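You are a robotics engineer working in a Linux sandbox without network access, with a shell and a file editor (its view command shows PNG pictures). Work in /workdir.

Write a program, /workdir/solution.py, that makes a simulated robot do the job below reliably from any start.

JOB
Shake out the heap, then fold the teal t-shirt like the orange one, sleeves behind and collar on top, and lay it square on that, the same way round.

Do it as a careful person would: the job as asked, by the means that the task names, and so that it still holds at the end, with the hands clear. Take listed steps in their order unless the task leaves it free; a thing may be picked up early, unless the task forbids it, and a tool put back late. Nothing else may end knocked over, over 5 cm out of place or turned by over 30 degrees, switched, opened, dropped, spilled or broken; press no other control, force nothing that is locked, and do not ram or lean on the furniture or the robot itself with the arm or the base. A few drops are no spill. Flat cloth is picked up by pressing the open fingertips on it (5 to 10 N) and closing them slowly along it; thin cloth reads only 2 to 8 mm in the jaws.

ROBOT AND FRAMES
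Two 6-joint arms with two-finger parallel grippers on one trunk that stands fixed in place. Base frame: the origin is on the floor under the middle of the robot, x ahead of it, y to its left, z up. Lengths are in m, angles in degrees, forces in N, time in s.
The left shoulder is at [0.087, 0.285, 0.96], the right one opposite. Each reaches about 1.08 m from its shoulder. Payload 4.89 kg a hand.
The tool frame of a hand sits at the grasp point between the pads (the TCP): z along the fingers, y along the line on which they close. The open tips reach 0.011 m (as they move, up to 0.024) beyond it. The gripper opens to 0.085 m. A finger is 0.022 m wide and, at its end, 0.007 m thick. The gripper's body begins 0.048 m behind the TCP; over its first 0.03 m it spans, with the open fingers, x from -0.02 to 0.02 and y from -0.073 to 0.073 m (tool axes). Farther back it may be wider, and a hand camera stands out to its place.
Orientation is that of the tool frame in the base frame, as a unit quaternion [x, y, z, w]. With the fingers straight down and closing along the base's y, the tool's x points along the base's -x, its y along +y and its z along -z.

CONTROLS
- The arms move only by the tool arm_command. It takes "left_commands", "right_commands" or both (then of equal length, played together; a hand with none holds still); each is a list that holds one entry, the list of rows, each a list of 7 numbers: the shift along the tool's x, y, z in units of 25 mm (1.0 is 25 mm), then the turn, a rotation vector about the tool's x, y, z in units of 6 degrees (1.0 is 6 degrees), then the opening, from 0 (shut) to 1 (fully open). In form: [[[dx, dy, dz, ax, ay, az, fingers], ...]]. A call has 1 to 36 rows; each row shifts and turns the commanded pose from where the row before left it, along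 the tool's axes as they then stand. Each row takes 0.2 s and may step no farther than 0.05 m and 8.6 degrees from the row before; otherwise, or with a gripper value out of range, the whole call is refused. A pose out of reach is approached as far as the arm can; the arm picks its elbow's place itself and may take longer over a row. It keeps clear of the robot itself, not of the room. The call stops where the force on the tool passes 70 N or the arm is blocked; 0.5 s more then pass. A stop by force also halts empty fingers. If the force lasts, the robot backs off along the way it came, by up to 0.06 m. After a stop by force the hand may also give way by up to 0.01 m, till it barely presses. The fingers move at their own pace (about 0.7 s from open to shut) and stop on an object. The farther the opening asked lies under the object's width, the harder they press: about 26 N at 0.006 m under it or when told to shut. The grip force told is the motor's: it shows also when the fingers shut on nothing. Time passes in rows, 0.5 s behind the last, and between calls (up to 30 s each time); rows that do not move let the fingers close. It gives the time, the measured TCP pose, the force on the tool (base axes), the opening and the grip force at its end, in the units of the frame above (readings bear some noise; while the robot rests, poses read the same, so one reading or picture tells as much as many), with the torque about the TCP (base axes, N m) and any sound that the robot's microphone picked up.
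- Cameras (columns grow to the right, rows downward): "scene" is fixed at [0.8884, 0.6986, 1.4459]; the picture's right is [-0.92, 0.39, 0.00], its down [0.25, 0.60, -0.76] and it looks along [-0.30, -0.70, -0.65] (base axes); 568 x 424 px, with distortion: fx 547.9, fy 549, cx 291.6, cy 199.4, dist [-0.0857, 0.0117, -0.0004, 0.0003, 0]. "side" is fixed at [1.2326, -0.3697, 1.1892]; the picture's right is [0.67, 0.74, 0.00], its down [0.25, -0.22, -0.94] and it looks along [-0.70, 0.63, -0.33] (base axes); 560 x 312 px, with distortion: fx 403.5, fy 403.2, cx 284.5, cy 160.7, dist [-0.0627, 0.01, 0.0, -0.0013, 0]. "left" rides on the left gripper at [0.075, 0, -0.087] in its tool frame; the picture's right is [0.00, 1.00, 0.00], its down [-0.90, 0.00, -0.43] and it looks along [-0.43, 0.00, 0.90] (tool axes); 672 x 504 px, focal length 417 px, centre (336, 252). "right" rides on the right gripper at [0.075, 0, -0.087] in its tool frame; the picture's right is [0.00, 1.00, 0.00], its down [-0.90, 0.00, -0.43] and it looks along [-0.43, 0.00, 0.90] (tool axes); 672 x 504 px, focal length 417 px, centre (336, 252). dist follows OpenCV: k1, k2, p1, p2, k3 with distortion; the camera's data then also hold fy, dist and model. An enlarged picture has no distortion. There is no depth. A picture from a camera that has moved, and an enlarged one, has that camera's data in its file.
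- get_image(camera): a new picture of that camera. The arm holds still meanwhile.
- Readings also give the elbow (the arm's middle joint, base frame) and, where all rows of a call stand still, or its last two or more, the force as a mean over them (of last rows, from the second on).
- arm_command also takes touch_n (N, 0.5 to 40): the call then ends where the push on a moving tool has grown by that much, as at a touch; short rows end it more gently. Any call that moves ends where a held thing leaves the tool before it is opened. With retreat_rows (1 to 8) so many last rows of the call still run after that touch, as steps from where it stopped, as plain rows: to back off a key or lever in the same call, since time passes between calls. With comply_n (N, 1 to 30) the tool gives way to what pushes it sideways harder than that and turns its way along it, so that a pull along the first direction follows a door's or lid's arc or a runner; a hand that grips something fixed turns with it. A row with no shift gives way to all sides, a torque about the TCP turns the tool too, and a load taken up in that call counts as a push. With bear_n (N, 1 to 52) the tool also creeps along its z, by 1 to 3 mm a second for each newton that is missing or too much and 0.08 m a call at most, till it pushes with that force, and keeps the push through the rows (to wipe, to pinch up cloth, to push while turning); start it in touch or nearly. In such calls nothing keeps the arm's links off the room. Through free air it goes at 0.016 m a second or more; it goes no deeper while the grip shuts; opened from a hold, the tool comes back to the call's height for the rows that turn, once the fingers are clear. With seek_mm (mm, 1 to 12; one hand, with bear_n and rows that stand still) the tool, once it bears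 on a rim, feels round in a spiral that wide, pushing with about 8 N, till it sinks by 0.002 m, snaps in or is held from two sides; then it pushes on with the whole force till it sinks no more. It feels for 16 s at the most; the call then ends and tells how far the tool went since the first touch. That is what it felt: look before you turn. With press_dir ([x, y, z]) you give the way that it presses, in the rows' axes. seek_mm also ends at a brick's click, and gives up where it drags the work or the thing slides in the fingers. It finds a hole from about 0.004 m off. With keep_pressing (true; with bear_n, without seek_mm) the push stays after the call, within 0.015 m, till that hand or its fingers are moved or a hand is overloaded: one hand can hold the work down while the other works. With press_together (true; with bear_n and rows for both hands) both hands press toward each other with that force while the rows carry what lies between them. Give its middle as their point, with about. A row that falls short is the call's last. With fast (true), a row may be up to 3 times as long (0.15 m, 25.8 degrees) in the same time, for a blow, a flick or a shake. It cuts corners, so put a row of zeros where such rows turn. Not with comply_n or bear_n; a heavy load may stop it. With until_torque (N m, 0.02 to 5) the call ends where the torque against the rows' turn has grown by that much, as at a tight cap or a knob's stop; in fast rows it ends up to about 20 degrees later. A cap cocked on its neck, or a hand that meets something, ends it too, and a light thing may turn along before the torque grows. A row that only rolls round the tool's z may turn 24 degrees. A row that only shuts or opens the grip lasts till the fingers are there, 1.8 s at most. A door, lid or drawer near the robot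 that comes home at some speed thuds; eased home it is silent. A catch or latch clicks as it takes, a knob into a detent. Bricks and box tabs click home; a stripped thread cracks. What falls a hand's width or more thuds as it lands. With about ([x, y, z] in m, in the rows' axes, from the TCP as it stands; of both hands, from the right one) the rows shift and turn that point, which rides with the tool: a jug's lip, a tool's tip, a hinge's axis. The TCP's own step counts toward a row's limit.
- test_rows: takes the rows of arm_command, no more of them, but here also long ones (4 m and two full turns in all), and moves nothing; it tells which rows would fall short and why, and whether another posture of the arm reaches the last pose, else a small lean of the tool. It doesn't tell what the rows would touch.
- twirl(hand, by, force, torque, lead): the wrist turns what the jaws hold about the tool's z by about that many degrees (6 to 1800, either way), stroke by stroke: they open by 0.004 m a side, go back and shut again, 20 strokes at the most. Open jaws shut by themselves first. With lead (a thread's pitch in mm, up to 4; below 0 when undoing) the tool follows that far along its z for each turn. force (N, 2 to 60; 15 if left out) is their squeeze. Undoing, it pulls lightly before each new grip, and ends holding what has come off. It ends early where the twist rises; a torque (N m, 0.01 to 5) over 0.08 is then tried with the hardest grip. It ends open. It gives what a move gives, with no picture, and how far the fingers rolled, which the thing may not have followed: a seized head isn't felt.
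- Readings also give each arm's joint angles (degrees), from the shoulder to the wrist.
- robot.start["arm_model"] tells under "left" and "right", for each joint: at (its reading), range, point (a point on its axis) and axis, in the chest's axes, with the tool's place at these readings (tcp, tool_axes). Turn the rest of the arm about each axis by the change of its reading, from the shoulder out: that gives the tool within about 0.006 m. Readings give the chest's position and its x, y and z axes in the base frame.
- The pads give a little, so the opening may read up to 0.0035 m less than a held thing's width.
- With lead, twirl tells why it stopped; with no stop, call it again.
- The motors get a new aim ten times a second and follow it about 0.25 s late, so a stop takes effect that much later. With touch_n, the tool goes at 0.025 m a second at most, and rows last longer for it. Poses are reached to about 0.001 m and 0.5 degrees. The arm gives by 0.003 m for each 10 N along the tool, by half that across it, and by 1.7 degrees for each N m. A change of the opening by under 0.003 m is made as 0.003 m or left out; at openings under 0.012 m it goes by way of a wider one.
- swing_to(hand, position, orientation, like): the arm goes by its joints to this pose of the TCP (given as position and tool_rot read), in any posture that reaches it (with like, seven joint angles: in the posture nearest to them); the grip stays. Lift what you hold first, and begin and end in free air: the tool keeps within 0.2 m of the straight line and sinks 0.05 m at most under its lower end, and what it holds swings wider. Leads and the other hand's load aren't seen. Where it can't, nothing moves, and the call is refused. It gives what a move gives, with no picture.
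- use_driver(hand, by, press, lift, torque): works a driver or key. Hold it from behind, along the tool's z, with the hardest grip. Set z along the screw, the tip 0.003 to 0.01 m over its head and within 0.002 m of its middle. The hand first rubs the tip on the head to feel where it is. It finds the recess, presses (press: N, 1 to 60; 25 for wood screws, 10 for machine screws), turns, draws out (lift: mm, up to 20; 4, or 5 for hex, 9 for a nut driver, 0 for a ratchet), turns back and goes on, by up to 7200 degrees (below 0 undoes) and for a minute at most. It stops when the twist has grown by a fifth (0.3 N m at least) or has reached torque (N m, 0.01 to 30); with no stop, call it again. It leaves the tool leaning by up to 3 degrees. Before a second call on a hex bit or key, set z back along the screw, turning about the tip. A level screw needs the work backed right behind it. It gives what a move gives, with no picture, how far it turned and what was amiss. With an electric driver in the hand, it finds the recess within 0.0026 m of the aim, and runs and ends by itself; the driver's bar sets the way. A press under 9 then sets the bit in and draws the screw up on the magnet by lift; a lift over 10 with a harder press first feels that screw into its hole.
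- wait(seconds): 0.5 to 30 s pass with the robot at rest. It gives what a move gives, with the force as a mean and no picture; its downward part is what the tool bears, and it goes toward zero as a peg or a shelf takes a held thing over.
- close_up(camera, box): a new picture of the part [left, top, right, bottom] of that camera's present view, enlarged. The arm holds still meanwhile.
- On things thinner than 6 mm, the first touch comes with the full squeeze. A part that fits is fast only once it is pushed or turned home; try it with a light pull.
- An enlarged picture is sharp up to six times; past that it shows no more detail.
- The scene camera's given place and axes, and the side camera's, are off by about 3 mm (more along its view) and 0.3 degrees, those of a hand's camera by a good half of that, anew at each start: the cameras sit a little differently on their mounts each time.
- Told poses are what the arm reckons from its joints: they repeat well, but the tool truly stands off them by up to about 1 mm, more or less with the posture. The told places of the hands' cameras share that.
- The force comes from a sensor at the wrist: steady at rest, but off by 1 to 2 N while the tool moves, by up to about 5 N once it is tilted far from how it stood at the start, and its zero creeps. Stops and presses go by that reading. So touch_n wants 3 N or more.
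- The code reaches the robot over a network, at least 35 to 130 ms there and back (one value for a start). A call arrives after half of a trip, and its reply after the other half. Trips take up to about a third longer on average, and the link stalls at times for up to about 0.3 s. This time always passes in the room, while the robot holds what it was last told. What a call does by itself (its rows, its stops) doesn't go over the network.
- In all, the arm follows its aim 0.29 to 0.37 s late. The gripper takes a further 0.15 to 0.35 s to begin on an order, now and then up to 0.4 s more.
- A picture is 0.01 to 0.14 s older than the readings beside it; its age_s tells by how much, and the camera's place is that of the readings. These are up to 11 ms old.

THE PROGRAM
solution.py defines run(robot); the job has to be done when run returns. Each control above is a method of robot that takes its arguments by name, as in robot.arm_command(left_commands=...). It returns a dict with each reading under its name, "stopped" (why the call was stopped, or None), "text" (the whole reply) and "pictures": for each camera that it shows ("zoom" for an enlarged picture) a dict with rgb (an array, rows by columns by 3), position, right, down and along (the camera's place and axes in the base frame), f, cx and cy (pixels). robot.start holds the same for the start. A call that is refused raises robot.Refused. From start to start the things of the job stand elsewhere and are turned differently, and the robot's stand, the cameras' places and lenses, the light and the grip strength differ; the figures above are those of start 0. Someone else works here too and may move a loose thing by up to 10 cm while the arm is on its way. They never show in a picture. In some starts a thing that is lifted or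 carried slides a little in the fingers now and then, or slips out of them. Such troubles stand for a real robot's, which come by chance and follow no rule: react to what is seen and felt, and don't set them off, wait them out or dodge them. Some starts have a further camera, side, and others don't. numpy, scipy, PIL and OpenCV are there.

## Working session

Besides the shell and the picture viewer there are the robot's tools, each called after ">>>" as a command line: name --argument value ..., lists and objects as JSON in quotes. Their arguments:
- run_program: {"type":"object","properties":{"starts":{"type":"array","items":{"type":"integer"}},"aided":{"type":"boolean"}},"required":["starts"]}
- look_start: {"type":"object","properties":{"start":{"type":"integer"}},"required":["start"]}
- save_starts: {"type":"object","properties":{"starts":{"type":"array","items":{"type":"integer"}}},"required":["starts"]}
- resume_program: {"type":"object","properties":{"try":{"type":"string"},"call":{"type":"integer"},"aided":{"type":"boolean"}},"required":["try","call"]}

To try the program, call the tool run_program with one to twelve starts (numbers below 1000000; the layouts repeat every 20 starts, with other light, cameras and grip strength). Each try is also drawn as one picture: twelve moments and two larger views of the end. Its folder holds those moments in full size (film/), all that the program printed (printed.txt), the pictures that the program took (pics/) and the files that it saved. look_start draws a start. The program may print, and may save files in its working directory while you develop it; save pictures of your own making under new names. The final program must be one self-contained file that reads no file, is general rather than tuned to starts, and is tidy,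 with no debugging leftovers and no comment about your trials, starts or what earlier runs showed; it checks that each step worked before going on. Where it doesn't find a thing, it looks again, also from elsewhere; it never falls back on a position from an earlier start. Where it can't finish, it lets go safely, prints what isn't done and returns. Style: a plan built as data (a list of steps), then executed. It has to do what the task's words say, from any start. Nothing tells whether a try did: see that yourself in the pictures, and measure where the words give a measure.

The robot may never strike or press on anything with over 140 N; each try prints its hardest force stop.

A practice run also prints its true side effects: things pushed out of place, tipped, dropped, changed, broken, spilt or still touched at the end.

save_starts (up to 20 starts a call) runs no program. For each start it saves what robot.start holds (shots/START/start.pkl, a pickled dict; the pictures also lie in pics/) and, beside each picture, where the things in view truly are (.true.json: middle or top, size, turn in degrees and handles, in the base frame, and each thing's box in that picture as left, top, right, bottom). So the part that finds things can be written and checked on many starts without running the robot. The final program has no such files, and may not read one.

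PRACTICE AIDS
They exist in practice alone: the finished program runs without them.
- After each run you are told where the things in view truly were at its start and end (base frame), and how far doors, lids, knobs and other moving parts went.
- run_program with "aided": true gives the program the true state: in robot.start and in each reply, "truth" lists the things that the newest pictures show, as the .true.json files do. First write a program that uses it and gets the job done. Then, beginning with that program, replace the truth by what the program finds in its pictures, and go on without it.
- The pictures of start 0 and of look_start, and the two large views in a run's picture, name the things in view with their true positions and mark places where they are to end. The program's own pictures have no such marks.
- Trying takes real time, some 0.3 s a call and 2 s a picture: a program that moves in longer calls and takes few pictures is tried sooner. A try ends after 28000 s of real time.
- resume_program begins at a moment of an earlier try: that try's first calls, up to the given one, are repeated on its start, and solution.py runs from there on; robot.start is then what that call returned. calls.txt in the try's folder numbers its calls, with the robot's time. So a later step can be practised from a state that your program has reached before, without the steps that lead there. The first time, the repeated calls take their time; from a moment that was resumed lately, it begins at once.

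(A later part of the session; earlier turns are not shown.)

```bash
cd /workdir; cat dev/job.py; cat dev/hooks.py dev/e8.py
```

```text
# ------------------------------------------------------------------ the job

TABLE_Z, TABLE_EDGE, PILE_TOP = 0.74, 0.58, 0.785
OVERHEAD = pose((0.655, 0.16), 1.315, 0, (0, 0), OPEN)
OVER_PILE = pose((0.655, 0.56), 1.315, 0, (0, 0), OPEN)
RIGHT_ASIDE = pose((0.55, -0.20), 1.00, 0, (0, 0), OPEN)
HANG_AT, HANG_Z = {'left': (0.74, 0.20), 'right': (0.76, 0.05)}, 1.48
LOOK_FROM = {'left': -60.0, 'right': 75.0}
TAKE_FROM = {'left': -15.0, 'right': 30.0}
SIDE = {'left': 1, 'right': -1}
PINCH_GAP = 0.042
SWINGS = [(0.05, 0.05), (-0.04, 0), (0.05, 0.05), (-0.04, 0), (0, 0)]
SLEEVE_HOLD, SHOULDER_HOLD = 0.195, 0.125
SHOULDER_FOLD, HEM_FOLD, HALF_WIDTH = 0.114, 0.104, 0.105
HEM_TUCK, HALF_FOLD, FOLDED_LENGTH = 0.10, 0.236, 0.244
TURN_AT = np.array([0.77, 0.10])


def level_hand(at, z, direction, gap=KEEP, lean=78):
    return pose(at, z, direction, lean * unit(direction), gap)


def watching(target, direction, distance):
    """The pose whose camera faces the target from that level distance."""
    p = level_hand((0, 0), 0, direction, OPEN, 70)
    p[:3] = target - distance * np.append(unit(direction), 0) - axes_of(p) @ CAMERA_IN_TOOL
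    return p


def first_watch(hand):
    return watching(np.append(HANG_AT[OTHER[hand]], HANG_Z - 0.36), LOOK_FROM[hand], 0.42)


def advanced(p, by, gap=KEEP):
    """The pose moved along its own fingers."""
    at = p[:3] + by * axes_of(p)[:, 2]
    return pose(at, at[2], p[3], p[4:6], gap)


def raised(p, by):
    return p + pose((0, 0), by, 0, (0, 0), 0)


def resting(p, surface):
    """The pose at the height where its lowest fingertip touches the surface."""
    return pose(p[:2], surface + tip_depth(p), p[3], p[4:6], p[6])


def shutting(p):
    """Waypoints that shut the fingers, inching on so that no row waits for them."""
    return [advanced(p, 0.001 * k, 0) for k in range(1, 6)]


@dataclass
class Line:
    """Both hands holding cloth along y: the left one at y, the right one a span from it."""
    y: float
    span: float

    def at(self, x, height, lean, left_ahead=(0, 0)):
        return {'left': pose((x + left_ahead[0], self.y), TABLE_Z + height + left_ahead[1], -90, (lean, 0)),
                'right': pose((x, self.y - self.span), TABLE_Z + height, 90, (lean, 0))}


class Job:
    def __init__(self, robot):
        self.arms = Arms(robot)
        self.view = self.pile = self.collar_y = None

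    # ---- looking

    def look(self, z=TABLE_Z + 0.004, places=(OVERHEAD, OVER_PILE), colour=teal_pixels):
        """Looks down from one place after another till the cloth is in view."""
        for place in places:
            aside = {} if self.arms.holds('right') else {'right': [RIGHT_ASIDE]}
            self.arms.move({'left': [place], **aside}, step=0.13)
            self.view = View(self.arms.picture('left'), colour, z)
            if self.view.area > 0.015:
                return self.view
        raise Trouble('the shirt is not in view')

    def see_pile(self):
        view = self.look(PILE_TOP - 0.005, (OVER_PILE, OVERHEAD), orange_pixels)
        self.pile = view.folded_box()
        self.collar_y = min(0.38, view.points[:, 1].min() - 0.025)

    def see_sleeve(self, side, hem_toward=-90):
        sleeve = self.look().free_sleeve(side, hem_toward)
        if not sleeve:
            raise Trouble('no sleeve lies free')
        return sleeve

    def see_flat_shirt(self):
        sleeve = self.view.free_sleeve(FAR, -90) if self.arms.now('left')[2] > 1.3 else self.see_sleeve(FAR)
        if not (sleeve and self.view.face_up and sleeve.lies_flat()):
            raise Trouble('the shirt does not lie flat')
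        return sleeve

    def see_far_fold(self):
        """The lie of a shirt whose far edge is a straight fold beside its print."""
        view, lie = self.look(), Lie(np.array([0.77, self.collar_y]), -90)
        vs = np.linspace(0.08, 0.42, 9)
        us = np.array([view.extent(lie, 0, v)[1] for v in vs])
        slope, u = np.polyfit(vs, us, 1)
        lie = Lie(lie.place((u - HALF_WIDTH, 0)), -90 + np.degrees(np.arctan(slope)))
        lie.origin = lie.place((0, lie.in_pattern(view.points)[:, 1].min()))
        crooked = np.abs(us - u - slope * vs).max()
        if not view.face_up:
            raise Trouble('the shirt does not lie chest up')
        note('    folds', round(crooked, 3), lie.in_pattern(view.chest_print.mean(0)).round(3), view.extent(lie, 1, 0).round(3), view.extent(lie, 1, -0.11).round(3), lie)
        if crooked > 0.012 or abs(lie.in_pattern(view.chest_print.mean(0))[0]) > 0.025:
            raise Trouble('the first side is not folded straight')
        return lie

    def see_folded(self, thickness, ahead, length):
        """The box of the shirt, which has to fill a rectangle of that length and the pile's width."""
        view = self.look(TABLE_Z + thickness)
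        box = Box.around(view.points, ahead)
        note('    box', np.round([*box.middle, box.ahead, box.length, box.width, view.area / (box.length * box.width)], 3).tolist())
        if abs(box.length - length) > 0.06 or abs(box.width - 2 * HALF_WIDTH) > 0.06 or view.area < 0.7 * box.length * box.width:
            raise Trouble('the folds do not lie square')
        return box

    # ---- taking hold, carrying and letting go

    def check_held(self, *hands):
        for hand in hands:
            if not self.arms.holds(hand):
                raise Trouble(f'the {hand} hand holds no cloth')

    def check_taken(self, *hands):
        if not all(self.arms.holds(h) for h in hands):
            self.let_go(*hands)
            raise Missed('the fingers shut on no cloth')

    def come_down(self, poses):
        self.arms.move({h: [raised(p, by) for by in (0.08, 0.081, 0.02, 0)] for h, p in poses.items()},
                       step=(0.12, 0.12, 0.03, 0.02))

    def pinch(self, spots, surface=TABLE_Z + 0.004):
        """Presses open fingertips on the cloth and shuts them along it."""
        usual = pose(z=surface + 0.025, lean=(0, 0), gap=PINCH_GAP)
        self.come_down({h: resting(leaned_to_reach(h, np.where(np.isnan(p), usual, p)), surface + 0.002) for h, p in spots.items()})
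        paths = {}
        for hand in spots:
            p = self.arms.now(hand)
            inching = 0.0004 * unit(p[3])
            paths[hand] = [p] * 4 + [pose(p[:2] + k * inching, gap=p[6] * max(0, 1 - k / 5)) for k in range(1, 9)]
        self.arms.move(paths, bear_n=7)
        self.check_taken(*spots)

    def scoop(self, edges, depth, surface=TABLE_Z):
        """Slides a finger under an edge of the folded shirt and shuts on all its layers; the poses lean inward."""
        starts, paths = {}, {}
        for hand, p in edges.items():
            def inside(by, gap, clear):
                return resting(pose(p[:2] + by * unit(angle_of(p[4:6])), 0, p[3], p[4:6], gap), surface + clear)
            starts[hand], under, shut = inside(-0.008, 0.06, 0.0), inside(depth + 0.012, 0.06, 0.0), inside(depth, 0.008, 0.001)
            paths[hand] = [*np.linspace(under, shut, 5), *shutting(raised(shut, 0.004))]
        self.come_down(starts)
        self.arms.move(paths, step=0.012)
        self.check_taken(*edges)

    def carry(self, holds, step=0.048):
        self.arms.move({h: [p[h] for p in holds] for h in holds[0]}, step)
        self.check_held(*holds[0])

    def let_go(self, *hands, gap=0.03, brush=None):
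        """Opens the fingers and draws them out of the cloth: backward, or by the level way given as brush."""
        paths = {}
        for hand in hands:
            p = self.arms.now(hand)
            out = -0.04 * axes_of(p)[:, 2] if brush is None else np.append(brush, 0.002)
            paths[hand] = [pose(p[:2] + k * out[:2], p[2] + k * out[2], gap=gap) for k in (0.04, 0.08, 0.12, 0.16, 0.6, 1)]
            paths[hand].append(pose(z=p[2] + out[2] + 0.048))
        self.arms.move(paths)

    def lifting(self, hand):
        return self.arms.holds(hand) and self.arms.now(hand)[2] > TABLE_Z + 0.12

    def come_clear(self):
        """After a mishap the hands let go, except for one that would drop the shirt or alone still has it."""
        keeps_right = self.lifting('right') or (self.arms.holds('right') and not self.arms.holds('left'))
        keeper = 'right' if keeps_right else 'left' if self.lifting('left') else None
        hands = [h for h in HANDS if h != keeper and self.arms.gap[h] < OPEN]
        if hands:
            self.let_go(*hands, gap=OPEN if keeper else 0.06)

    # ---- shaking out

    def pick_up(self):
        """Takes a heap by its top and a spread shirt by a sleeve; returns the hand that has it."""
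        for hand in HANDS:
            if self.lifting(hand):
                return hand
        if self.arms.holds('right'):
            self.let_go('right', gap=0.05)
        view = self.look()
        cuff = view.cuff_spot(TABLE_EDGE + 0.025) if view.area > 0.045 else None
        if cuff and self.surface_at(cuff[0]) == TABLE_Z:
            spot, along = cuff
            hand = 'left' if np.linalg.norm(spot - ARM_BASE['left']) < 0.93 or spot[1] > 0 else 'right'
            self.arms.move({OTHER[hand]: [first_watch(OTHER[hand])]}, step=0.12)
            self.pinch({hand: pose(spot, yaw=wrap(along + 90 - heading(hand, spot), 180) + heading(hand, spot))})
            return hand
        camera = self.arms.now('left')[:2] - [CAMERA_IN_TOOL[0], 0]
        spot = camera + (view.points.mean(0) - camera) * 0.93
        hand = 'left' if spot[1] > 0.35 or np.linalg.norm(spot - ARM_BASE['right']) > 1.05 else 'right'
        watch = {OTHER[hand]: [first_watch(OTHER[hand])]}
        if view.area < 0.04:
            grip = leaned_to_reach(hand, pose(spot, TABLE_Z + 0.085, heading(hand, spot), (0, 0), OPEN))
            self.arms.move({hand: [advanced(grip, -0.11, OPEN)], **watch}, step=0.12)
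            self.arms.move({hand: [grip] + shutting(grip)})
        if not self.arms.holds(hand):
            spot = view.innermost(TABLE_EDGE + 0.01)
            self.arms.move(watch, step=0.12)
            self.pinch({hand: pose(spot, yaw=heading(hand, spot))}, self.surface_at(spot) + 0.025)
        return hand

    def surface_at(self, xy):
        on_tray = np.all(np.abs(self.pile.lie().in_pattern(xy) - [0, self.pile.length / 2]) < [0.16, 0.18])
        return PILE_TOP if on_tray else TABLE_Z

    def hang_from(self, hand):
        up = pose(z=max(self.arms.now(hand)[2], TABLE_Z + 0.25))
        hanging = level_hand(HANG_AT[hand], HANG_Z, heading(hand, HANG_AT[hand]), lean=85)
        other = OTHER[hand]
        self.arms.move({hand: [up, hanging], other: [pose(gap=OPEN), first_watch(other)]}, step=(0.048, 0.08))
        self.check_held(hand)

    def take_lowest(self, hand):
        """Takes the lowest tip of the cloth that hangs from the other hand; returns the length between the hands."""
        holder = self.arms.now(OTHER[hand])[:3]
        for attempt in range(3):
            if attempt:
                self.arms.move({hand: [advanced(self.arms.now(hand), -0.12, OPEN), first_watch(hand)]}, step=(0.04, 0.1))
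            pictures = [self.arms.picture(hand)]
            rough = np.append(holder[:2], lowest_tip(pictures, holder)[2])
            for direction in np.linspace(LOOK_FROM[hand], TAKE_FROM[hand], 3)[1:]:
                self.arms.move({hand: [watching(rough, direction, 0.30)]}, step=0.1)
                pictures.append(self.arms.picture(hand))
            tip = lowest_tip(pictures, holder) + attempt * np.append(0.015 * unit(TAKE_FROM[hand]), 0.012)
            grip = leaned_to_reach(hand, level_hand(tip, tip[2], TAKE_FROM[hand], OPEN))
            self.arms.move({hand: [raised(advanced(grip, -0.09), -0.03), grip] + shutting(grip)})
            self.check_held(OTHER[hand])
            if self.arms.holds(hand):
                return np.linalg.norm(holder - tip)
        self.arms.move({hand: [advanced(self.arms.now(hand), -0.12, OPEN)]})
        self.carry([{OTHER[hand]: pose((0.78, 0.14), TABLE_Z + 0.09, 0, (0, 0))}])
        self.let_go(OTHER[hand], gap=OPEN)
        raise Trouble('the lowest tip of the hanging shirt could not be taken')

    def hand_over(self, giver, length):
        """Brings the hands side by side, where the giver lets go."""
        apart = min(0.3, 0.85 * length)
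        paths = {h: [pose((0.75, 0.12 + SIDE[h] * apart / 2), 1.36)] for h in HANDS}
        back = -0.10 * unit(self.arms.now(giver)[3])
        paths[giver] += [pose(paths[giver][0][:2] + back * k, gap=OPEN) for k in (0.02, 0.04, 0.06, 0.08, 1)]
        self.arms.move(paths)

    def open_heap(self):
        """Works the hands to opposite corners and lays the shirt down stretched; the right hand keeps its hold."""
        holder = self.pick_up()
        for turn in range(3):
            self.hang_from(holder)
            length = self.take_lowest(OTHER[holder])
            note('    length', round(length, 3))
            if length > 0.38 or turn == 2:
                break
            self.hand_over(holder, length)
            holder = OTHER[holder]
        half = min(0.485 * length, 0.24)
        middle, ways = min(0.14, self.collar_y - half), {'left': 0, 'right': 20}
        self.carry([{h: pose((x, middle + SIDE[h] * half), TABLE_Z + height, ways[h], lean * unit(ways[h])) for h in HANDS}
                    for x, height, lean in [(0.60, 0.42, 50), (0.57, 0.33, 40), (0.885, 0.05, 25)]])
        self.let_go('left', gap=0.05)

    # ---- spreading

    def lift_line(self, shoulder_u, hem_u, longest):
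        """Lifts the shirt by the shoulder and the hem that the hands hold, and draws it taut."""
        apart = np.linalg.norm(self.arms.now('left')[:2] - self.arms.now('right')[:2])
        line = Line(self.collar_y - np.interp(shoulder_u, (COLLAR[0], CUFF[0]), (0, CUFF[1])) - 0.022, min(apart + 0.005, longest - 0.05))
        height = hem_u + CUFF[0] + 0.06
        self.carry([{h: pose(z=TABLE_Z + 0.10) for h in HANDS}, line.at(0.82, height, 10, (0, shoulder_u - hem_u))], (0.048, 0.07))
        self.arms.move({'right': [pose((0.82, line.y - longest))]}, step=0.005, touch_n=3)
        self.check_held(*HANDS)
        note('    span', round(line.span, 3), round(line.y - self.arms.now('right')[1], 3))
        line.span = line.y - self.arms.now('right')[1] - 0.008
        return line, height

    def shake_and_lay(self, shoulder_u, hem_u):
        """Shakes the shirt by one side and lays it down from its lower edge on, drawing it toward the robot."""
        line, top = self.lift_line(shoulder_u, hem_u, 0.405 + 0.55 * (SLEEVE_HOLD - shoulder_u))
        extra = shoulder_u - hem_u
        self.carry([line.at(0.86 + dx, top + dz, 10, (0, extra)) for dx, dz in SWINGS], 0.14)
        path = [(1.02, top - 0.01, 90), (0.93, hem_u + HEM[0] + 0.04, 90), (0.63, 0.06, 135), (0.585, 0.036, 170)]
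        self.carry([line.at(x, height, 40, extra * unit(slant)) for x, height, slant in path])
        self.let_go(*HANDS)

    def pinch_side(self, lie, shoulder, hem):
        self.pinch({'left': pose(shoulder, yaw=wrap(lie.turn)), 'right': pose(hem, yaw=min(wrap(lie.turn + 180), 100))})
< truncated lines 305-335 >
..., 42), held(end - 0.36, 0.40, 38), held(end - 0.04, 0.07, 0), held(end, 0.04, 0)])
        self.let_go(*HANDS)
        self.look()
        return Lie(np.array([0.85 - SHOULDER_HOLD, self.collar_y]), -90)

    def spread(self):
        """Turns the shirt over by its far side until it lies flat, chest up."""
        if any(self.arms.holds(h) for h in HANDS):
            raise Trouble('the shirt hangs from one hand')
        for turn in range(5):
            sleeve = self.see_sleeve(FAR)
            flat, lie = sleeve.lies_flat(), sleeve.lie
            if flat and self.view.face_up:
                return
            corner = sleeve.outline.at(sleeve.hem) if sleeve.hem_misfit < 3 else self.far_hem_corner(lie)
            shoulder, u = sleeve.shoulder_spot(SLEEVE_HOLD), SLEEVE_HOLD
            if not flat and (turn % 2 or lie.in_pattern(corner)[1] < 0.36):
                lie = self.shake_by_shoulders(lie)
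                corner, shoulder, u = self.far_hem_corner(lie), self.shoulder_spot(lie, SHOULDER_HOLD), SHOULDER_HOLD
            self.pinch_side(lie, shoulder, corner - lie.direction((0.025, 0.02)))
            self.shake_and_lay(u, HEM[0] - 0.03)
        raise Trouble('the shirt does not come to lie flat')

    # ---- folding

    def fold_far_side(self):
        """Lifts the far fold line, so that the sleeve drops behind, and lays the shirt away from the robot."""
        sleeve = self.see_flat_shirt()
        hem = sleeve.outline.at(sleeve.hem, HEM[0] - HEM_FOLD) - sleeve.lie.direction((0, 0.015))
        self.pinch_side(sleeve.lie, sleeve.shoulder_spot(SHOULDER_FOLD), hem)
        line, top = self.lift_line(SHOULDER_FOLD, HEM_FOLD, 0.455)
        path = [(0.50, top, 90), (0.51, 0.36, 90), (0.815, 0.065, 45), (0.85, 0.036, 10)]
        self.carry([line.at(x, height, -20, (SHOULDER_FOLD - HEM_FOLD) * unit(slant)) for x, height, slant in path])
        self.let_go(*HANDS, brush=(0.04, 0))

    def carry_fold(self, way, taut, path):
        """Carries a pinched fold line; path lists how far it has gone that way, its height, and its lean that way."""
        starts = {h: self.arms.now(h) for h in HANDS}
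        apart = taut * unit(angle_of(starts['left'] - starts['right']))
        self.carry([{h: pose(p[:2] + by * way + SIDE[h] * apart, TABLE_Z + height, lean=p[4:6] + lean * way)
                     for h, p in starts.items()} for by, height, lean in path], 0.035)

    def fold_near_side(self):
        """Lifts the near fold line till the sleeve hangs free, and lays the shirt back over it."""
        lie = self.see_far_fold()
        hem = lie.place((-HALF_WIDTH - 0.002, self.view.extent(lie, 1, -HALF_WIDTH)[1] - 0.017))
        self.pinch_side(lie, self.shoulder_spot(lie, -HALF_WIDTH - 0.008), hem)
        self.carry_fold(lie.direction((1, 0)), 0.01,
                        [(0.03, 0.07, 0), (0.19, 0.21, 0), (0.19, 0.211, 0), (0.045, 0.065, 35), (0.008, 0.036, 40)])
        self.let_go(*HANDS)

    def pinch_across(self, lie, v):
        near, far = self.view.extent(lie, 0, v)
        yaw = wrap(lie.turn + 90)
        self.pinch({'left': pose(lie.place((far - VAR['inset'], v)), yaw=yaw, gap=VAR['gap']),
                    'right': pose(lie.place((near + VAR['inset'], v)), yaw=yaw, lean=40 * unit(yaw), gap=VAR['gap'])}, TABLE_Z + 0.007)

    def tuck_hem(self):
        """Lifts the strip near its end till the hem hangs free, and lays it back over that."""
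        box = self.see_folded(0.007, 90, HEM[1])
        lie, t = box.lie(), VAR['tuck']
        self.pinch_across(lie, box.length - t)
        self.carry_fold(unit(box.ahead), 0.003, [(0.02, 0.07, 0), (t + 0.04, t + 0.04, 0), (t + 0.04, t + 0.041, 0),
                                                 (t, t + 0.003, 5), (0.04, 0.065, 15), (0.008, 0.042, 15)])
        self.arms.picture('scene')
        self.let_go(*HANDS, brush=-0.03 * unit(box.ahead))

    def fold_in_half(self):
        """Draws the chest over the tucked hem, so that the whole lower half rolls behind."""
        box = self.see_folded(0.009, 90, HEM[1] - VAR['tuck'])
        self.pinch_across(box.lie(), HALF_FOLD)
        radius = box.length - HALF_FOLD - 0.008
        self.carry_fold(-unit(box.ahead), 0.003, [(radius * (1 - unit(a)[0]), 0.043 + VAR['arc'] * radius * unit(a)[1], -a / 12)
                                                  for a in np.linspace(20, 180, 9)])
        self.arms.picture('scene')
        self.let_go(*HANDS, brush=-VAR['brush'] * unit(box.ahead))

    # ---- onto the pile

    def slide(self, stops, surface, hands):
        """Presses open fingertips on the folded shirt and slides it through the stops, each a middle and a direction."""
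        def on(middle, ahead):
            if len(hands) == 1:
                return {'left': pose(middle, KEEP, ahead - 45, (0, 0), OPEN)}
            way = unit(ahead + 45)
            return {h: pose(middle + SIDE[h] * 0.075 * way, KEEP, ahead + 45 - 180 * (h == 'left'), -SIDE[h] * 15 * way, OPEN) for h in hands}
        holds = [on(*stop) for stop in stops]
        self.come_down({h: resting(p, surface) for h, p in holds[0].items()})
        self.arms.move({h: [self.arms.now(h)] * 5 + [p[h] for p in holds[1:]] for h in hands}, step=0.016, bear_n=VAR['press'])
        self.arms.picture('scene')
        self.arms.move({h: [pose(z=surface + 0.09)] for h in hands})

    def turn_round(self):
        """Turns the folded shirt on the table till its collar points away from the robot."""
        box = self.see_folded(0.012, 90, FOLDED_LENGTH)
        if VAR['hands']:
            stops = [(box.middle + part * (TURN_AT - box.middle), box.ahead * min(1, 1.2 * (1 - part))) for part in np.linspace(0, 1, 7)]
            self.slide(stops, TABLE_Z + 0.01, HANDS[:VAR['hands']])

    def sweep(self, box, gap=0.05):
        """Pins the folded shirt with one finger, and sweeps all layers of its left edge against that with the other."""
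        out = unit(box.ahead + 90)
        p = resting(pose(box.place(0, box.width / 2 + 0.008 - gap / 2), 0, box.ahead, -8 * out, gap), TABLE_Z + 0.002)
        self.come_down({'left': p})
        p = self.arms.now('left')
        parts = [min(1, k / 5) for k in range(1, 9)]
        path = [pose(p[:2] - (part * (gap / 2 - 0.002) + 0.0004 * k) * out, lean=-(8 + 17 * part) * out, gap=gap * (1 - part)) for k, part in enumerate(parts)]
        self.arms.move({'left': [p] * 4 + path}, bear_n=7)
        self.check_taken('left')

    def lay_on_pile(self):
        """Takes the folded shirt by its left edge and draws it onto the pile, its other edge trailing."""
        self.see_pile()
        box, pile, depth = self.see_folded(0.012, 0 if VAR['hands'] else 90, FOLDED_LENGTH), self.pile, 0.03
        out, left = unit(box.ahead + 90), unit(pile.ahead + 90)
        if VAR['grip'] == 'scoop':
            self.scoop({'left': pose(box.place(0, box.width / 2), 0, box.ahead, -55 * out)}, depth)
            lean, last = 55, 55
        else:
            self.sweep(box)
            lean, last = 40, 10
        self.arms.picture('scene')
        reach, rise = box.width - depth, VAR['rise']
        run = np.sqrt(reach ** 2 - rise ** 2)
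        start, end = box.place(0, -box.width / 2), pile.place(0, -box.width / 2)
        pull = np.linalg.norm(end - start)
        trail = CubicHermiteSpline([0, 1], [start, end], [pull * out, 1.3 * pull * left])
        holds = []
        for part in np.linspace(0.18, 0.98, 14) ** 2:
            way = angle_of(trail(part, 1)) % 360
            at = trail(part) + run * unit(way)
            floor = np.interp((end - at) @ left, (0.06, 0.2), (PILE_TOP, TABLE_Z))
            holds.append(pose(at, floor + rise * min(1, 0.5 + 2 * part) + 0.01, way - 90, -lean * unit(way)))
        holds += [pose(end + (reach - back) * left, PILE_TOP + height, pile.ahead, -tip * left)
                  for back, height, tip in [(0.012, 0.055, (lean + last) / 2), (0, 0.036, last)]]
        self.carry([{'left': p} for p in holds[:8]], 0.03)
        self.arms.picture('scene')
        self.carry([{'left': p} for p in holds[8:]], 0.03)
        self.let_go('left', gap=0.035 if VAR['grip'] == 'scoop' else 0.045)

    def square_up(self):
        pile = self.pile
        for attempt in range(3):
            view = self.look(PILE_TOP + 0.012, (OVER_PILE,))
            box = Box.around(view.points, pile.ahead)
            off = box.middle - pile.middle
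            note('    result', np.round([off @ unit(pile.ahead), off @ unit(pile.ahead + 90), box.ahead - pile.ahead, box.length, box.width, view.area / (box.length * box.width)], 3).tolist(), pile)
            if attempt == 0:
                self.side_view()
            if attempt == 2 or (attempt and np.linalg.norm(off) < 0.006 and abs(box.ahead - pile.ahead) < 3):
                break
            self.slide([(box.middle, box.ahead), (pile.middle, pile.ahead)], PILE_TOP + 0.012, ['left'])
        self.side_view()

    def side_view(self):
        self.arms.move({'left': [watching(np.append(self.pile.middle, PILE_TOP + 0.2), 0, 0.33) + pose((0, 0), 0, 0, (-35, 0), 0)]}, step=0.13)
        self.arms.picture('left')


# ------------------------------------------------------------------ the plan

@dataclass
class Step:
    """One step of the plan. It first looks whether the step before it has worked; if not, the plan goes back."""
    what: str
    do: Callable
    back_to: Callable


PLAN = [
    Step('find the pile', Job.see_pile, Job.see_pile),
    Step('open the heap', Job.open_heap, Job.open_heap),
    Step('shake the shirt out', Job.shake_out, Job.open_heap),
    Step('spread it flat', Job.spread, Job.open_heap),
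    Step('fold its far side behind', Job.fold_far_side, Job.spread),
    Step('fold its near side behind', Job.fold_near_side, Job.open_heap),
    Step('tuck its hem behind', Job.tuck_hem, Job.open_heap),
    Step('fold it in half', Job.fold_in_half, Job.open_heap),
    Step('turn it the way the pile lies', Job.turn_round, Job.open_heap),
    Step('lay it on the pile', Job.lay_on_pile, Job.open_heap),
    Step('square it with the pile', Job.square_up, Job.open_heap),
]
MOST_MISHAPS = 20


def execute(job, robot):
    index = mishaps = misses = 0
    while index < len(PLAN) and mishaps < MOST_MISHAPS:
        step = PLAN[index]
        try:
            step.do(job)
            index, misses = index + 1, 0
        except (Trouble, robot.Refused) as trouble:
            note('TROUBLE', repr(trouble))
            mishaps, misses = mishaps + 1, misses + 1
            with suppress(Trouble, robot.Refused):
                job.come_clear()
            if not isinstance(trouble, Missed) or misses > 2:
                index, misses = [s.do for s in PLAN].index(step.back_to), 0


# ---- dev hooks
import time, json, traceback
_log = open('log.txt', 'w')
def note(*a): print(*a, file=_log, flush=True)
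class TimeUp(Exception): pass
class Spy:
    limit = 1e9
    def __init__(s, r): s._r = r; s.start = r.start; s.Refused = r.Refused; s.n = 0; s.t0 = time.time(); s.clock = 0
    def __getattr__(s, name):
        def call(**kw):
            if s.clock > s.limit: raise TimeUp()
            o = getattr(s._r, name)(**kw); s.n += 1
            who = '.'.join([f.name for f in traceback.extract_stack()[:-1] if f.name not in ('move', 'picture', '<module>', 'go')][-2:])
            if 'clock' in o:
                s.clock = o['clock']
                f = lambda h: '%d,%d,%d o%.1f F%d,%d,%d' % (*np.round(np.array(o[h+'_position'])*1000), o[h+'_opening']*1000, *np.round(o[h+'_wrist_force']))
                extra = [l for l in o['text'].split('\n') if not any(l.startswith(k) for k in ('clock', 'left', 'right', 'chest'))]
                note('%d %.1f/%.0f %s | L %s | R %s %s' % (s.n, o['clock'], time.time()-s.t0, who, f('left'), f('right'), (o['stopped'] or ' '.join(extra))[:150]))
            else:
                t = [t for t in o.get('truth') or [] if 'teal' in t['name']]
                note(s.n, who, 'PIC', kw.get('camera'), [t[0].get(k) for k in ('own_corners', 'neck', 'top_z', 'lies_open')] if t else '')
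                for c, p in o.get('pictures', {}).items():
                    n = 'c%03d_%s_%s' % (s.n, who, c)
                    cv2.imwrite(n + '.png', p['rgb'][..., ::-1])
                    json.dump({k: (v.tolist() if hasattr(v, 'tolist') else v) for k, v in p.items() if k != 'rgb'}, open(n + '.json', 'w'))
            return o
        return call
_fs = View.free_sleeve
def _f(self, *a):
    r = _fs(self, *a); note('    fit', r and (r.lie.origin.round(3).tolist(), round(r.lie.turn), r.lie.side), round(r.misfit, 1) if r else 'none', 'area', round(self.area, 3), 'print', len(self.chest_print)); return r
View.free_sleeve = _f
_tip = lowest_tip
def lowest_tip(*a):
    r = _tip(*a); note('    tip', r.round(3)); return r
HOMES = [[0.516, 0.375, 1.05, 0.554, -0.086, 1.052], [0.501, 0.359, 0.99, 0.559, -0.039, 1.053], [0.671, 0.399, 1.031, 0.643, -0.073, 0.99], [0.611, 0.515, 0.998, 0.543, -0.137, 1.063], [0.513, 0.444, 1.059, 0.559, -0.045, 1.068], [0.608, 0.376, 1.036, 0.643, -0.077, 0.998], [0.498, 0.427, 1.048, 0.613, -0.089, 1.031], [0.642, 0.418, 0.998, 0.628, -0.141, 0.989], [0.539, 0.395, 0.978, 0.553, -0.091, 1.005], [0.636, 0.48, 0.974, 0.594, -0.07, 0.999], [0.524, 0.362, 1.063, 0.609, -0.075, 1.006], [0.67, 0.442, 1.047, 0.542, -0.143, 1.023], [0.548, 0.332, 0.986, 0.559, -0.045, 1.012], [0.522, 0.319, 0.975, 0.641, -0.087, 0.979], [0.499, 0.443, 0.989, 0.558, -0.05, 1.036], [0.52, 0.392, 1.046, 0.556, -0.07, 1.053], [0.622, 0.392, 1.016, 0.557, -0.061, 0.998], [0.626, 0.448, 1.057, 0.559, -0.04, 1.075], [0.61, 0.452, 0.995, 0.556, -0.075, 1.048], [0.64, 0.479, 1.042, 0.556, -0.071, 1.013]]
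def layout(robot): return int(np.argmin(np.linalg.norm(np.array(HOMES)-[*robot.start['left_position'], *robot.start['right_position']], axis=1)))

VARS = {  # tuck, inset, gap, arc, brush, hands, press, grip, rise
 2:  (.10, .022, .036, .9, .025, 2, 5, 'sweep', .06),
 9:  (.10, .022, .042, .6, .025, 1, 5, 'scoop', .08),
 11: (.09, .022, .036, .75, .025, 0, 5, 'sweep', .06),
 4:  (.10, .018, .036, .6, .015, 2, 4, 'scoop', .06),
 6:  (.10, .022, .042, .9, .025, 0, 3, 'scoop', .06),
 14: (.09, .026, .036, .9, .015, 1, 4, 'sweep', .08),
 1:  (.10, .022, .036, .45, .025, 2, 3, 'sweep', .08),
 7:  (.10, .022, .036, .75, .025, 2, 7, 'scoop', .08),
 5:  (.10, .018, .042, .75, .025, 1, 7, 'sweep', .06),
 13: (.10, .022, .036, .75, .015, 0, 5, 'sweep', .08),
 19: (.09, .022, .042, .6, .025, 2, 5, 'sweep', .06),
 0:  (.10, .022, .036, .9, .025, 2, 5, 'scoop', .06)}
VAR = {}
def run(robot):
    k = layout(robot)
    VAR.update(zip(('tuck', 'inset', 'gap', 'arc', 'brush', 'hands', 'press', 'grip', 'rise'), VARS[k]))
    note(k, VAR)
    robot = Spy(robot); robot.limit = 275
    for s in PLAN[-5:]: s.back_to = None
    try: execute(Job(robot), robot)
    except TimeUp as e: note('TROUBLE', repr(e))
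    except Exception: note(traceback.format_exc())
```

```bash
cd /workdir; sed -n 300,340p dev/job.py; cat mine/sheet2.py; cat mine/s1.py; cat runs/012_start19/log.txt | sed -n '60,140p' | cut -c1-220
```

```text
        self.carry([line.at(x, height, 40, extra * unit(slant)) for x, height, slant in path])
        self.let_go(*HANDS)

    def pinch_side(self, lie, shoulder, hem):
        self.pinch({'left': pose(shoulder, yaw=wrap(lie.turn)), 'right': pose(hem, yaw=min(wrap(lie.turn + 180), 100))})

    def shake_out(self):
        """Shakes the shirt by its free sleeve and the hem corner that the right hand still holds."""
        sleeve = self.see_sleeve(NEAR, -60)
        self.check_held('right')
        self.pinch({'left': pose(sleeve.shoulder_spot(SLEEVE_HOLD), yaw=wrap(sleeve.lie.turn))})
        self.shake_and_lay(SLEEVE_HOLD, HEM[0] - 0.015)

    def shoulder_spot(self, lie, u):
        return lie.place((u, self.view.extent(lie, 1, u)[0] + 0.025))

    def far_hem_corner(self, lie):
        return self.view.outermost(lie.place(HEM), lie.direction((0.5, 0.87)), 0.2)

    def shake_by_shoulders(self, lie):
        """Lets the shirt hang by both shoulders, so that folds drop out of its hem; returns how it then lies."""
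        near = min(SHOULDER_HOLD, lie.origin[0] - TABLE_EDGE - 0.025)
        if near < COLLAR[0]:
            raise Trouble('a shoulder hangs over the edge of the table')
        yaw = wrap(lie.turn + 90)
        self.pinch({'left': pose(self.shoulder_spot(lie, SHOULDER_HOLD), yaw=yaw, gap=0.034),
                    'right': pose(self.shoulder_spot(lie, -near), yaw=yaw, lean=35 * unit(yaw), gap=0.034)})

        def held(y, height, lean):
            return {'left': pose((0.85, y), TABLE_Z + height - 0.3 * (SHOULDER_HOLD - near) * height, 0, (lean, 0)),
                    'right': pose((0.85 - SHOULDER_HOLD - near, y), TABLE_Z + height, 0, (35 + 1.15 * lean, 0))}
        self.carry([held(0.28, 0.12, 0), held(0.12, 0.52, 35)], (0.048, 0.07))
        self.carry([held(0.12 + dy, 0.52 + dz, 35) for dy, dz in SWINGS], 0.14)
        self.arms.picture('scene')
        end = self.collar_y - 0.04
        self.carry([held(end - 0.43, 0.49, 42), held(end - 0.36, 0.40, 38), held(end - 0.04, 0.07, 0), held(end, 0.04, 0)])
        self.let_go(*HANDS)
        self.look()
        return Lie(np.array([0.85 - SHOULDER_HOLD, self.collar_y]), -90)

    def spread(self):
"""a single heavy sheet dragged by one grip over a step (pile at the origin, collar toward +x)"""
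import numpy as np, scipy.sparse as sp, cv2
from scipy.spatial.transform import Rotation as Rot
U=lambda a: np.array([np.cos(np.radians(a)),np.sin(np.radians(a))])
class Sheet:
    def __init__(s,mid,ahead,c=.035,shear=.2,mu=.5,L=.245,W=.215,h=.0122,mup=None):
        s.nx,s.ny=nx,ny=int(round(L/h))+1,int(round(W/h))+1
        a,b=np.meshgrid(np.linspace(-L/2,L/2,nx),np.linspace(-W/2,W/2,ny),indexing='ij'); s.uv=np.c_[a.ravel(),b.ravel()]
        s.x=np.c_[mid+s.uv@np.array([U(ahead),U(ahead+90)]),np.full(nx*ny,.004)]; s.v=0*s.x; s.m=.1/(nx*ny); s.mu=mu; s.mup=mup or mu
        I=np.arange(nx*ny).reshape(nx,ny); P=lambda a,b:np.c_[a.ravel(),b.ravel()]
        st=np.r_[P(I[:-1],I[1:]),P(I[:,:-1],I[:,1:])]; dg=np.r_[P(I[:-1,:-1],I[1:,1:]),P(I[1:,:-1],I[:-1,1:])]
        E=np.r_[st,dg]; s.k=np.r_[np.full(len(st),400.),np.full(len(dg),400.*shear)]
        n=len(E); s.D=sp.csr_matrix((np.r_[np.ones(n),-np.ones(n)],(np.r_[np.arange(n),np.arange(n)],np.r_[E[:,1],E[:,0]]))); s.DT=s.D.T.tocsr(); s.l=np.linalg.norm(s.D@s.x,axis=1)
        d2=lambda n: sp.diags([1.,-2,1],[0,1,2],(n-2,n)); d1=lambda n: sp.diags([-1.,1],[0,1],(n-1,n))
        A=sp.vstack([sp.kron(d2(nx),sp.eye(ny)),sp.kron(sp.eye(nx),d2(ny)),1.41*sp.kron(d1(nx),d1(ny))])
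        s.Q=(A.T@A*(.98/(L*W)*c**3/h**2)).tocsr(); s.held=None; s.shots=[]; s.I=I
    def sdf(s,x):
        r=.014; q=np.abs(x)-[.118-r,.105-r,.045-r]; o=np.maximum(q,0); ln=np.linalg.norm(o,axis=1)+1e-9
        d=ln+np.minimum(q.max(1),0)-r; n=o*np.sign(x)/ln[:,None]
        q2=np.abs(x)-[.144,.119,.006]; o2=np.maximum(q2,0); l2=np.linalg.norm(o2,axis=1)+1e-9; d2=l2-.006
        t=d2<d; d=np.where(t,d2,d); n[t]=(o2*np.sign(x)/l2[:,None])[t]
        return d-.004,n
    def grip(s,uv,yaw,r=.017):
        d=np.linalg.norm(s.uv-uv,axis=1); s.held=np.nonzero(d<r)[0]
        p=s.x[s.held].mean(0); s.g=np.r_[p,yaw,0]; s.loc=(s.x[s.held]-p)@s.R(s.g); return p
    @staticmethod
    def R(g): return Rot.from_euler('ZY',[g[3],-g[4]],degrees=True).as_matrix()   # yaw = direction of pull, pitch up
    def step(s,dt,target=None):
        e=s.D@s.x; ln=np.sqrt((e*e).sum(1)); f=-(s.DT@(e*(s.k*(1-s.l/ln))[:,None]))-s.Q@s.x
        f-=s.DT@(s.D@s.v)*.01
        v=(s.v+dt*f/s.m)*(1-dt*2); v[:,2]-=9.8*dt
        d,n=s.sdf(s.x)
        for dd,nn,mu in ((d,n,s.mup),(s.x[:,2]-.004,np.array([[0,0,1.]]),s.mu)):
            vn=(v*nn).sum(1); push=np.maximum(-np.maximum(dd,-1e-4)/dt*np.where(dd<0,.3,1)-vn,0); vt=v-vn[:,None]*nn; sp_=np.sqrt((vt*vt).sum(1))+1e-12
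            v+=push[:,None]*nn-vt*np.minimum(1,mu*push/sp_)[:,None]
        if target is not None: v[s.held]=(target-s.x[s.held])/dt
        s.v=v; s.x=s.x+dt*v
    def go(s,g,speed=.15,dt=4e-4):
        g=np.array(g,float); T=max(np.linalg.norm(g[:3]-s.g[:3])/speed,np.abs(g[3:]-s.g[3:]).max()/120,.02); n=int(T/.02)+1
        for i in range(n):
            a=s.x[s.held].copy(); gi=s.g+(g-s.g)*(i+1)/n; b=gi[:3]+s.loc@s.R(gi).T; m=int(T/n/dt)+1
            for j in range(m): s.step(dt,a+(b-a)*(j+1)/m)
        s.g=g
    def settle(s,T=.5,dt=4e-4):
        for _ in range(int(T/dt)): s.step(dt)
    def shot(s,tag=''):
        res=.002; im=np.full((230,230,3),235,np.uint8); c=s.x[:,:2].mean(0); c=c if np.linalg.norm(c)>.06 else 0*c
        px=lambda p:np.round(np.c_[115-(p[:,1]-c[1])/res,115-(p[:,0]-c[0])/res]).astype(np.int32)
        cv2.fillPoly(im,[px(np.array([[.118,.105],[.118,-.105],[-.118,-.105],[-.118,.105]]))],(40,130,240))
        I=s.I; q=np.stack([I[:-1,:-1],I[1:,:-1],I[1:,1:],I[:-1,1:]],-1).reshape(-1,4); X=s.x[q]; n=np.cross(X[:,2]-X[:,0],X[:,3]-X[:,1]); n/=np.linalg.norm(n,axis=1)[:,None]
        m=np.zeros(im.shape[:2],np.uint8)
        for i in np.argsort(X[:,:,2].mean(1)):
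            b=.55+.45*n[i]@[.5,.5,.7]; cv2.fillPoly(im,[px(X[i])],(150*b,170*b,40) if n[i,2]>0 else (60,60,200)); cv2.fillPoly(m,[px(X[i])],1)
        (_,_),(w,h),ang=cv2.minAreaRect(np.argwhere(m).astype(np.float32)); fill=m.sum()/((w+1)*(h+1))
        cv2.putText(im,tag,(2,11),0,.38,(0,0,0),1); cv2.putText(im,'%d %d f%.2f z%d'%(w*2,h*2,fill,1000*s.x[:,2].max()),(2,225),0,.4,(0,0,0),1); s.shots.append(im)
def sled(uv,way,rise,tag,pitch=40,run=.42,over=0,**kw):
    uv=np.array(uv); s=Sheet(-run*U(way),0,**kw); p=s.grip(uv,way); end=p[:2]+run*U(way)
    G=lambda back,z,pi=pitch: [*(end-back*U(way)),z,way,pi]
    # how far the grip is from its end when it meets the pile
    meet=min(abs((end[k]+np.sign(U(way)[k])*[.118,.105][k])/(U(way)[k]+1e-9)) for k in (0,1) if abs(U(way)[k])>.1)
    s.go(G(run-.03,min(rise,.05))); s.go(G(meet+.12,min(rise,.06))); s.go(G(meet+.02,.045+rise)); s.shot(tag)
    s.go(G(meet-.06,.045+rise)); s.shot(); s.go(G(.04-over,.045+rise)); s.shot(); s.go(G(.005,.062,20)); s.go(G(0,.056,10)); s.settle(); s.shot()
    return np.hstack(s.shots)
def many(jobs,cols=2):
    from multiprocessing import Pool
    with Pool(2) as p: ims=p.starmap(call,jobs)
    while len(ims)%cols: ims.append(ims[0]*0)
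    cv2.imwrite('/workdir/mine/m.png',np.vstack([np.hstack(ims[i:i+cols]) for i in range(0,len(ims),cols)]))
def call(f,a,k): return f(*a,**k)
import os; os.environ['OMP_NUM_THREADS']='1'
from sheet2 import *
J=[]
for c in (.03,.045):
    for sh in (.02,.2):
        J+=[(sled,((0,.1),90,.055,f'mid .055 c{c} sh{sh}'),dict(c=c,shear=sh)),(sled,((-.112,.098),139,.03,f'corner .03 c{c} sh{sh}'),dict(c=c,shear=sh,run=.5))]
many(J)
44 107.0/1644 pinch.come_down | L 836,285,767 o41.8 F0,0,0 | R 816,-115,767 o42.1 F-1,0,0 
45 112.1/1742 pinch_side.pinch | L 837,282,766 o3.2 F-1,2,7 | R 817,-113,766 o3.6 F0,-2,7 
46 114.2/1791 lift_line.carry | L 818,328,1179 o3.2 F-1,0,-1 | R 821,-73,1170 o3.6 F0,0,-1 
47 116.6/1827 fold_far_side.lift_line | L 818,326,1179 o3.2 F0,-3,-1 | R 821,-105,1171 o3.6 F-1,2,-1 stopped in row 9 (right hand): the force on the tool changed by as much as was asked; the commanded pose now lies on th
    span 0.401 0.432
48 121.3/1916 fold_far_side.carry | L 860,329,778 o3.2 F0,-2,0 | R 851,-97,776 o3.6 F-1,2,0 
49 123.6/1955 fold_far_side.let_go | L 900,328,828 o30.2 F1,0,0 | R 891,-98,826 o29.5 F-1,0,0 
50 125.5/1964 see_far_fold.look | L 654,158,1315 o85.3 F-1,0,0 | R 550,-201,1001 o85.3 F-1,0,0 
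51 see_far_fold.look PIC left [[[0.589, -0.112, 0.75], [0.807, -0.097, 0.742], [0.741, 0.268, 0.741], [0.554, 0.255, 0.656]], [0.746, 0.364, 0.752], 0.762, 0.76]
    folds 0.001 [-0.006  0.166] [0.01  0.476] [0.019 0.477] Lie(origin=array([0.7619775 , 0.37370178]), turn=np.float64(-89.55063055129203), side=1)
52 128.5/1974 pinch.come_down | L 645,327,766 o42.1 F0,1,0 | R 659,-88,766 o42.1 F0,0,0 
53 138.8/2140 pinch_side.pinch | L 646,324,766 o3.6 F-1,1,6 | R 660,-85,766 o3.2 F-1,-1,6 
54 143.2/2221 carry_fold.carry | L 652,334,773 o3.6 F-2,-2,-1 | R 667,-95,773 o3.2 F-1,0,-1 
55 145.4/2248 fold_near_side.let_go | L 626,333,852 o30.2 F-2,-1,-1 | R 641,-95,851 o30.2 F-1,0,-1 
56 148.5/2252 see_folded.look | L 656,159,1313 o85.3 F0,0,0 | R 550,-200,1000 o85.0 F-1,0,0 
57 see_folded.look PIC left [[[0.723, -0.111, 0.742], [0.804, -0.095, 0.742], [0.737, 0.269, 0.741], [0.797, 0.265, 0.745]], [0.746, 0.363, 0.751], 0.763, 0.56]
    box [0.763, 0.129, 91.5, 0.476, 0.215, 0.972]
58 151.4/2261 pinch.come_down | L 846,-18,769 o42.1 F0,0,0 | R 684,-21,773 o42.5 F-1,-1,0 
59 160.9/2423 pinch_across.pinch | L 849,-18,768 o6.5 F-3,0,8 | R 693,-20,769 o7.6 F-3,0,7 
60 164.2/2610 carry_fold.carry | L 851,-10,778 o5.8 F-1,1,0 | R 690,-13,779 o6.8 F-1,1,0 
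61 execute.tuck_hem PIC scene [[[0.708, 0.059, 0.741], [0.823, 0.042, 0.755], [0.738, 0.256, 0.741], [0.8, 0.251, 0.745]], [0.747, 0.35, 0.742], 0.774, 0.45]
62 167.3/2668 tuck_hem.let_go | L 853,-39,828 o29.5 F-1,0,-1 | R 692,-43,828 o29.9 F-1,0,-1 
63 169.9/2671 see_folded.look | L 656,159,1316 o85.0 F0,-1,0 | R 549,-202,999 o85.0 F0,0,0 
64 see_folded.look PIC left [[[0.708, 0.057, 0.742], [0.823, 0.037, 0.752], [0.738, 0.256, 0.741], [0.8, 0.251, 0.745]], [0.747, 0.35, 0.742], 0.774, 0.47]
    box [0.766, 0.156, 92.5, 0.391, 0.22, 0.96]
65 173.7/2703 pinch.come_down | L 853,122,770 o42.1 F0,-1,0 | R 679,112,771 o41.8 F-1,-1,-1 
66 183.4/2969 pinch_across.pinch | L 856,122,768 o5.8 F-2,0,8 | R 687,113,769 o8.3 F-3,-2,7 
67 187.5/3086 carry_fold.carry | L 872,-172,778 o5.8 F-3,0,2 | R 697,-181,780 o7.6 F0,0,0 
68 execute.fold_in_half PIC scene [[[0.723, -0.025, 0.755], [0.847, -0.068, 0.754], [0.773, -0.037, 0.757], [0.833, -0.055, 0.765]], [0.782, 0.039, 0.742], 0.778, 0.29]
69 189.9/3126 fold_in_half.let_go | L 873,-196,827 o30.2 F-2,0,-1 | R 698,-206,830 o29.5 F-1,0,-1 
70 191.7/3130 see_folded.look | L 655,162,1313 o85.0 F0,0,0 | R 550,-201,1000 o85.3 F-1,0,-1 
71 see_folded.look PIC left [[[0.727, -0.031, 0.755], [0.851, -0.076, 0.755], [0.778, -0.044, 0.757], [0.837, -0.062, 0.764]], [0.787, 0.031, 0.742], 0.78, 0.3]
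    box [0.795, -0.083, 90.0, 0.248, 0.236, 0.931]
72 195.0/3146 slide.come_down | L 737,-29,763 o85.3 F0,0,1 | R 848,-136,764 o85.3 F-1,0,1 
73 200.3/3284 turn_round.slide | L 823,150,756 o85.7 F-1,-3,8 | R 717,48,760 o85.3 F0,-1,1 
74 turn_round.slide PIC scene [[[0.826, 0.155, 0.751], [0.772, 0.044, 0.757], [0.81, 0.108, 0.756], [0.786, 0.05, 0.765]], [0.882, 0.096, 0.742], 0.786, 0.29]
75 201.4/3316 turn_round.slide | L 823,151,835 o85.3 F0,-1,0 | R 717,48,839 o85.3 F-1,0,-1 
76 203.9/3322 see_pile.look | L 657,559,1316 o85.3 F0,0,-1 | R 550,-200,999 o85.3 F-1,0,-1 
77 see_pile.look PIC left [[[0.827, 0.156, 0.751], [0.773, 0.042, 0.758], [0.81, 0.108, 0.756], [0.788, 0.049, 0.765]], [0.884, 0.095, 0.742], 0.781, 0.3]
78 205.9/3327 see_folded.look | L 655,160,1317 o85.3 F0,-1,0 | R 550,-200,1000 o85.3 F-1,0,0 
79 see_folded.look PIC left [[[0.827, 0.156, 0.751], [0.773, 0.042, 0.758], [0.81, 0.108, 0.756], [0.788, 0.049, 0.765]], [0.884, 0.095, 0.742], 0.781, 0.3]
    box [0.765, 0.092, -2.0, 0.244, 0.227, 0.921]
80 208.8/3339 sweep.come_down | L 770,188,767 o50.8 F0,-1,1 | R 550,-201,1000 o85.3 F-1,0,-1 
81 211.9/3397 lay_on_pile.sweep | L 770,164,768 o7.2 F-1,0,6 | R 550,-201,1000 o85.3 F-1,0,-1 
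82 execute.lay_on_pile PIC scene [[[0.827, 0.146, 0.75], [0.773, 0.039, 0.759], [0.81, 0.105, 0.755], [0.788, 0.047, 0.765]], [0.884, 0.092, 0.742], 0.782, 0.28]
83 215.5/3478 lay_on_pile.carry | L 903,308,828 o6.8 F0,-1,1 | R 550,-200,1000 o85.3 F0,0,-1 
84 execute.lay_on_pile PIC scene [[[0.941, 0.27, 0.787], [0.847, 0.18, 0.76], [0.911, 0.225, 0.761], [0.87, 0.189, 0.759]], [0.963, 0.206, 0.742], 0.837, 0.26]
85 220.2/3571 lay_on_pile.carry | L 762,605,822 o7.2 F0,-2,3 | R 550,-201,1000 o85.3 F-1,-1,0 
86 222.4/3625 lay_on_pile.let_go | L 759,612,908 o45.4 F0,0,1 | R 550,-201,1000 o85.3 F-1,-1,0 
87 223.9/3627 square_up.look | L 655,562,1314 o85.3 F1,0,-1 | R 550,-200,1000 o85.3 F-1,0,-1 
88 square_up.look PIC left [[[0.828, 0.622, 0.805], [0.862, 0.475, 0.805], [0.855, 0.559, 0.802], [0.853, 0.51, 0.801]], [0.905, 0.605, 0.784], 0.833, 0.28]
    result [0.011, -0.011, 1.5, 0.22, 0.232, 0.872] Box(middle=array([0.80026456, 0.53183497]), ahead=np.float64(28.145578171507154), length=np.float64(0.22677011810221515), width=np.float64(0.20451758021508495))
89 225.7/3632 square_up.side_view | L 576,532,1027 o85.3 F-2,0,-1 | R 550,-200,1000 o85.3 F-1,0,0 
90 square_up.side_view PIC left [[[0.828, 0.622, 0.805], [0.862, 0.475, 0.805], [0.855, 0.559, 0.802], [0.853, 0.51, 0.801]], [0.905, 0.605, 0.784], 0.833, 0.28]
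91 228.1/3649 slide.come_down | L 815,528,807 o85.3 F1,0,0 | R 550,-200,999 o85.3 F0,0,-1 
92 230.0/3703 square_up.slide | L 801,532,802 o85.3 F1,-1,3 | R 550,-200,999 o85.3 F0,0,-1 
93 square_up.slide PIC scene [[[0.822, 0.62, 0.804], [0.856, 0.478, 0.802], [0.847, 0.562, 0.797], [0.847, 0.512, 0.799]], [0.898, 0.606, 0.786], 0.834, 0.27]
94 231.2/3735 square_up.slide | L 800,532,885 o85.3 F0,0,0 | R 550,-200,1000 o85.3 F-1,0,-1 
95 232.8/3745 square_up.look | L 653,560,1315 o85.3 F-1,-1,0 | R 549,-200,1000 o85.3 F-1,0,-1 
96 square_up.look PIC left [[[0.822, 0.622, 0.805], [0.857, 0.477, 0.804], [0.849, 0.561, 0.799], [0.848, 0.511, 0.801]], [0.898, 0.606, 0.787], 0.834, 0.27]
    result [0.008, -0.008, 2.0, 0.223, 0.228, 0.876] Box(middle=array([0.80026456, 0.53183497]), ahead=np.float64(28.145578171507154), length=np.float64(0.22677011810221515), width=np.float64(0.20451758021508495))
97 235.5/3757 slide.come_down | L 811,529,808 o85.3 F0,0,0 | R 549,-200,1000 o85.3 F-1,-1,0 
98 237.4/3799 square_up.slide | L 802,531,802 o85.3 F3,-1,3 | R 549,-200,1000 o85.3 F-1,0,0 
99 square_up.slide PIC scene [[[0.819, 0.62, 0.804], [0.851, 0.478, 0.801], [0.844, 0.561, 0.795], [0.843, 0.512, 0.798]], [0.894, 0.606, 0.786], 0.834, 0.27]
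100 238.6/3823 square_up.slide | L 801,532,884 o85.3 F-1,0,-1 | R 550,-200,1000 o85.3 F-1,-1,0 
101 240.9/3833 square_up.look | L 657,560,1315 o85.3 F0,-1,0 | R 550,-200,1000 o85.3 F-1,-1,-1 
102 square_up.look PIC left [[[0.819, 0.621, 0.805], [0.854, 0.477, 0.804], [0.845, 0.561, 0.798], [0.844, 0.511, 0.8]], [0.894, 0.606, 0.787], 0.834, 0.27]
    result [0.005, -0.007, 2.5, 0.225, 0.227, 0.878] Box(middle=array([0.80026456, 0.53183497]), ahead=np.float64(28.145578171507154), length=np.float64(0.22677011810221515), width=np.float64(0.20451758021508495))
103 242.7/3837 square_up.side_view | L 579,531,1026 o85.3 F-2,-1,-1 | R 549,-200,1000 o85.3 F-1,0,0 
104 square_up.side_view PIC left [[[0.819, 0.621, 0.805], [0.854, 0.477, 0.804], [0.845, 0.561, 0.798], [0.844, 0.511, 0.8]], [0.894, 0.606, 0.787], 0.834, 0.27]
```

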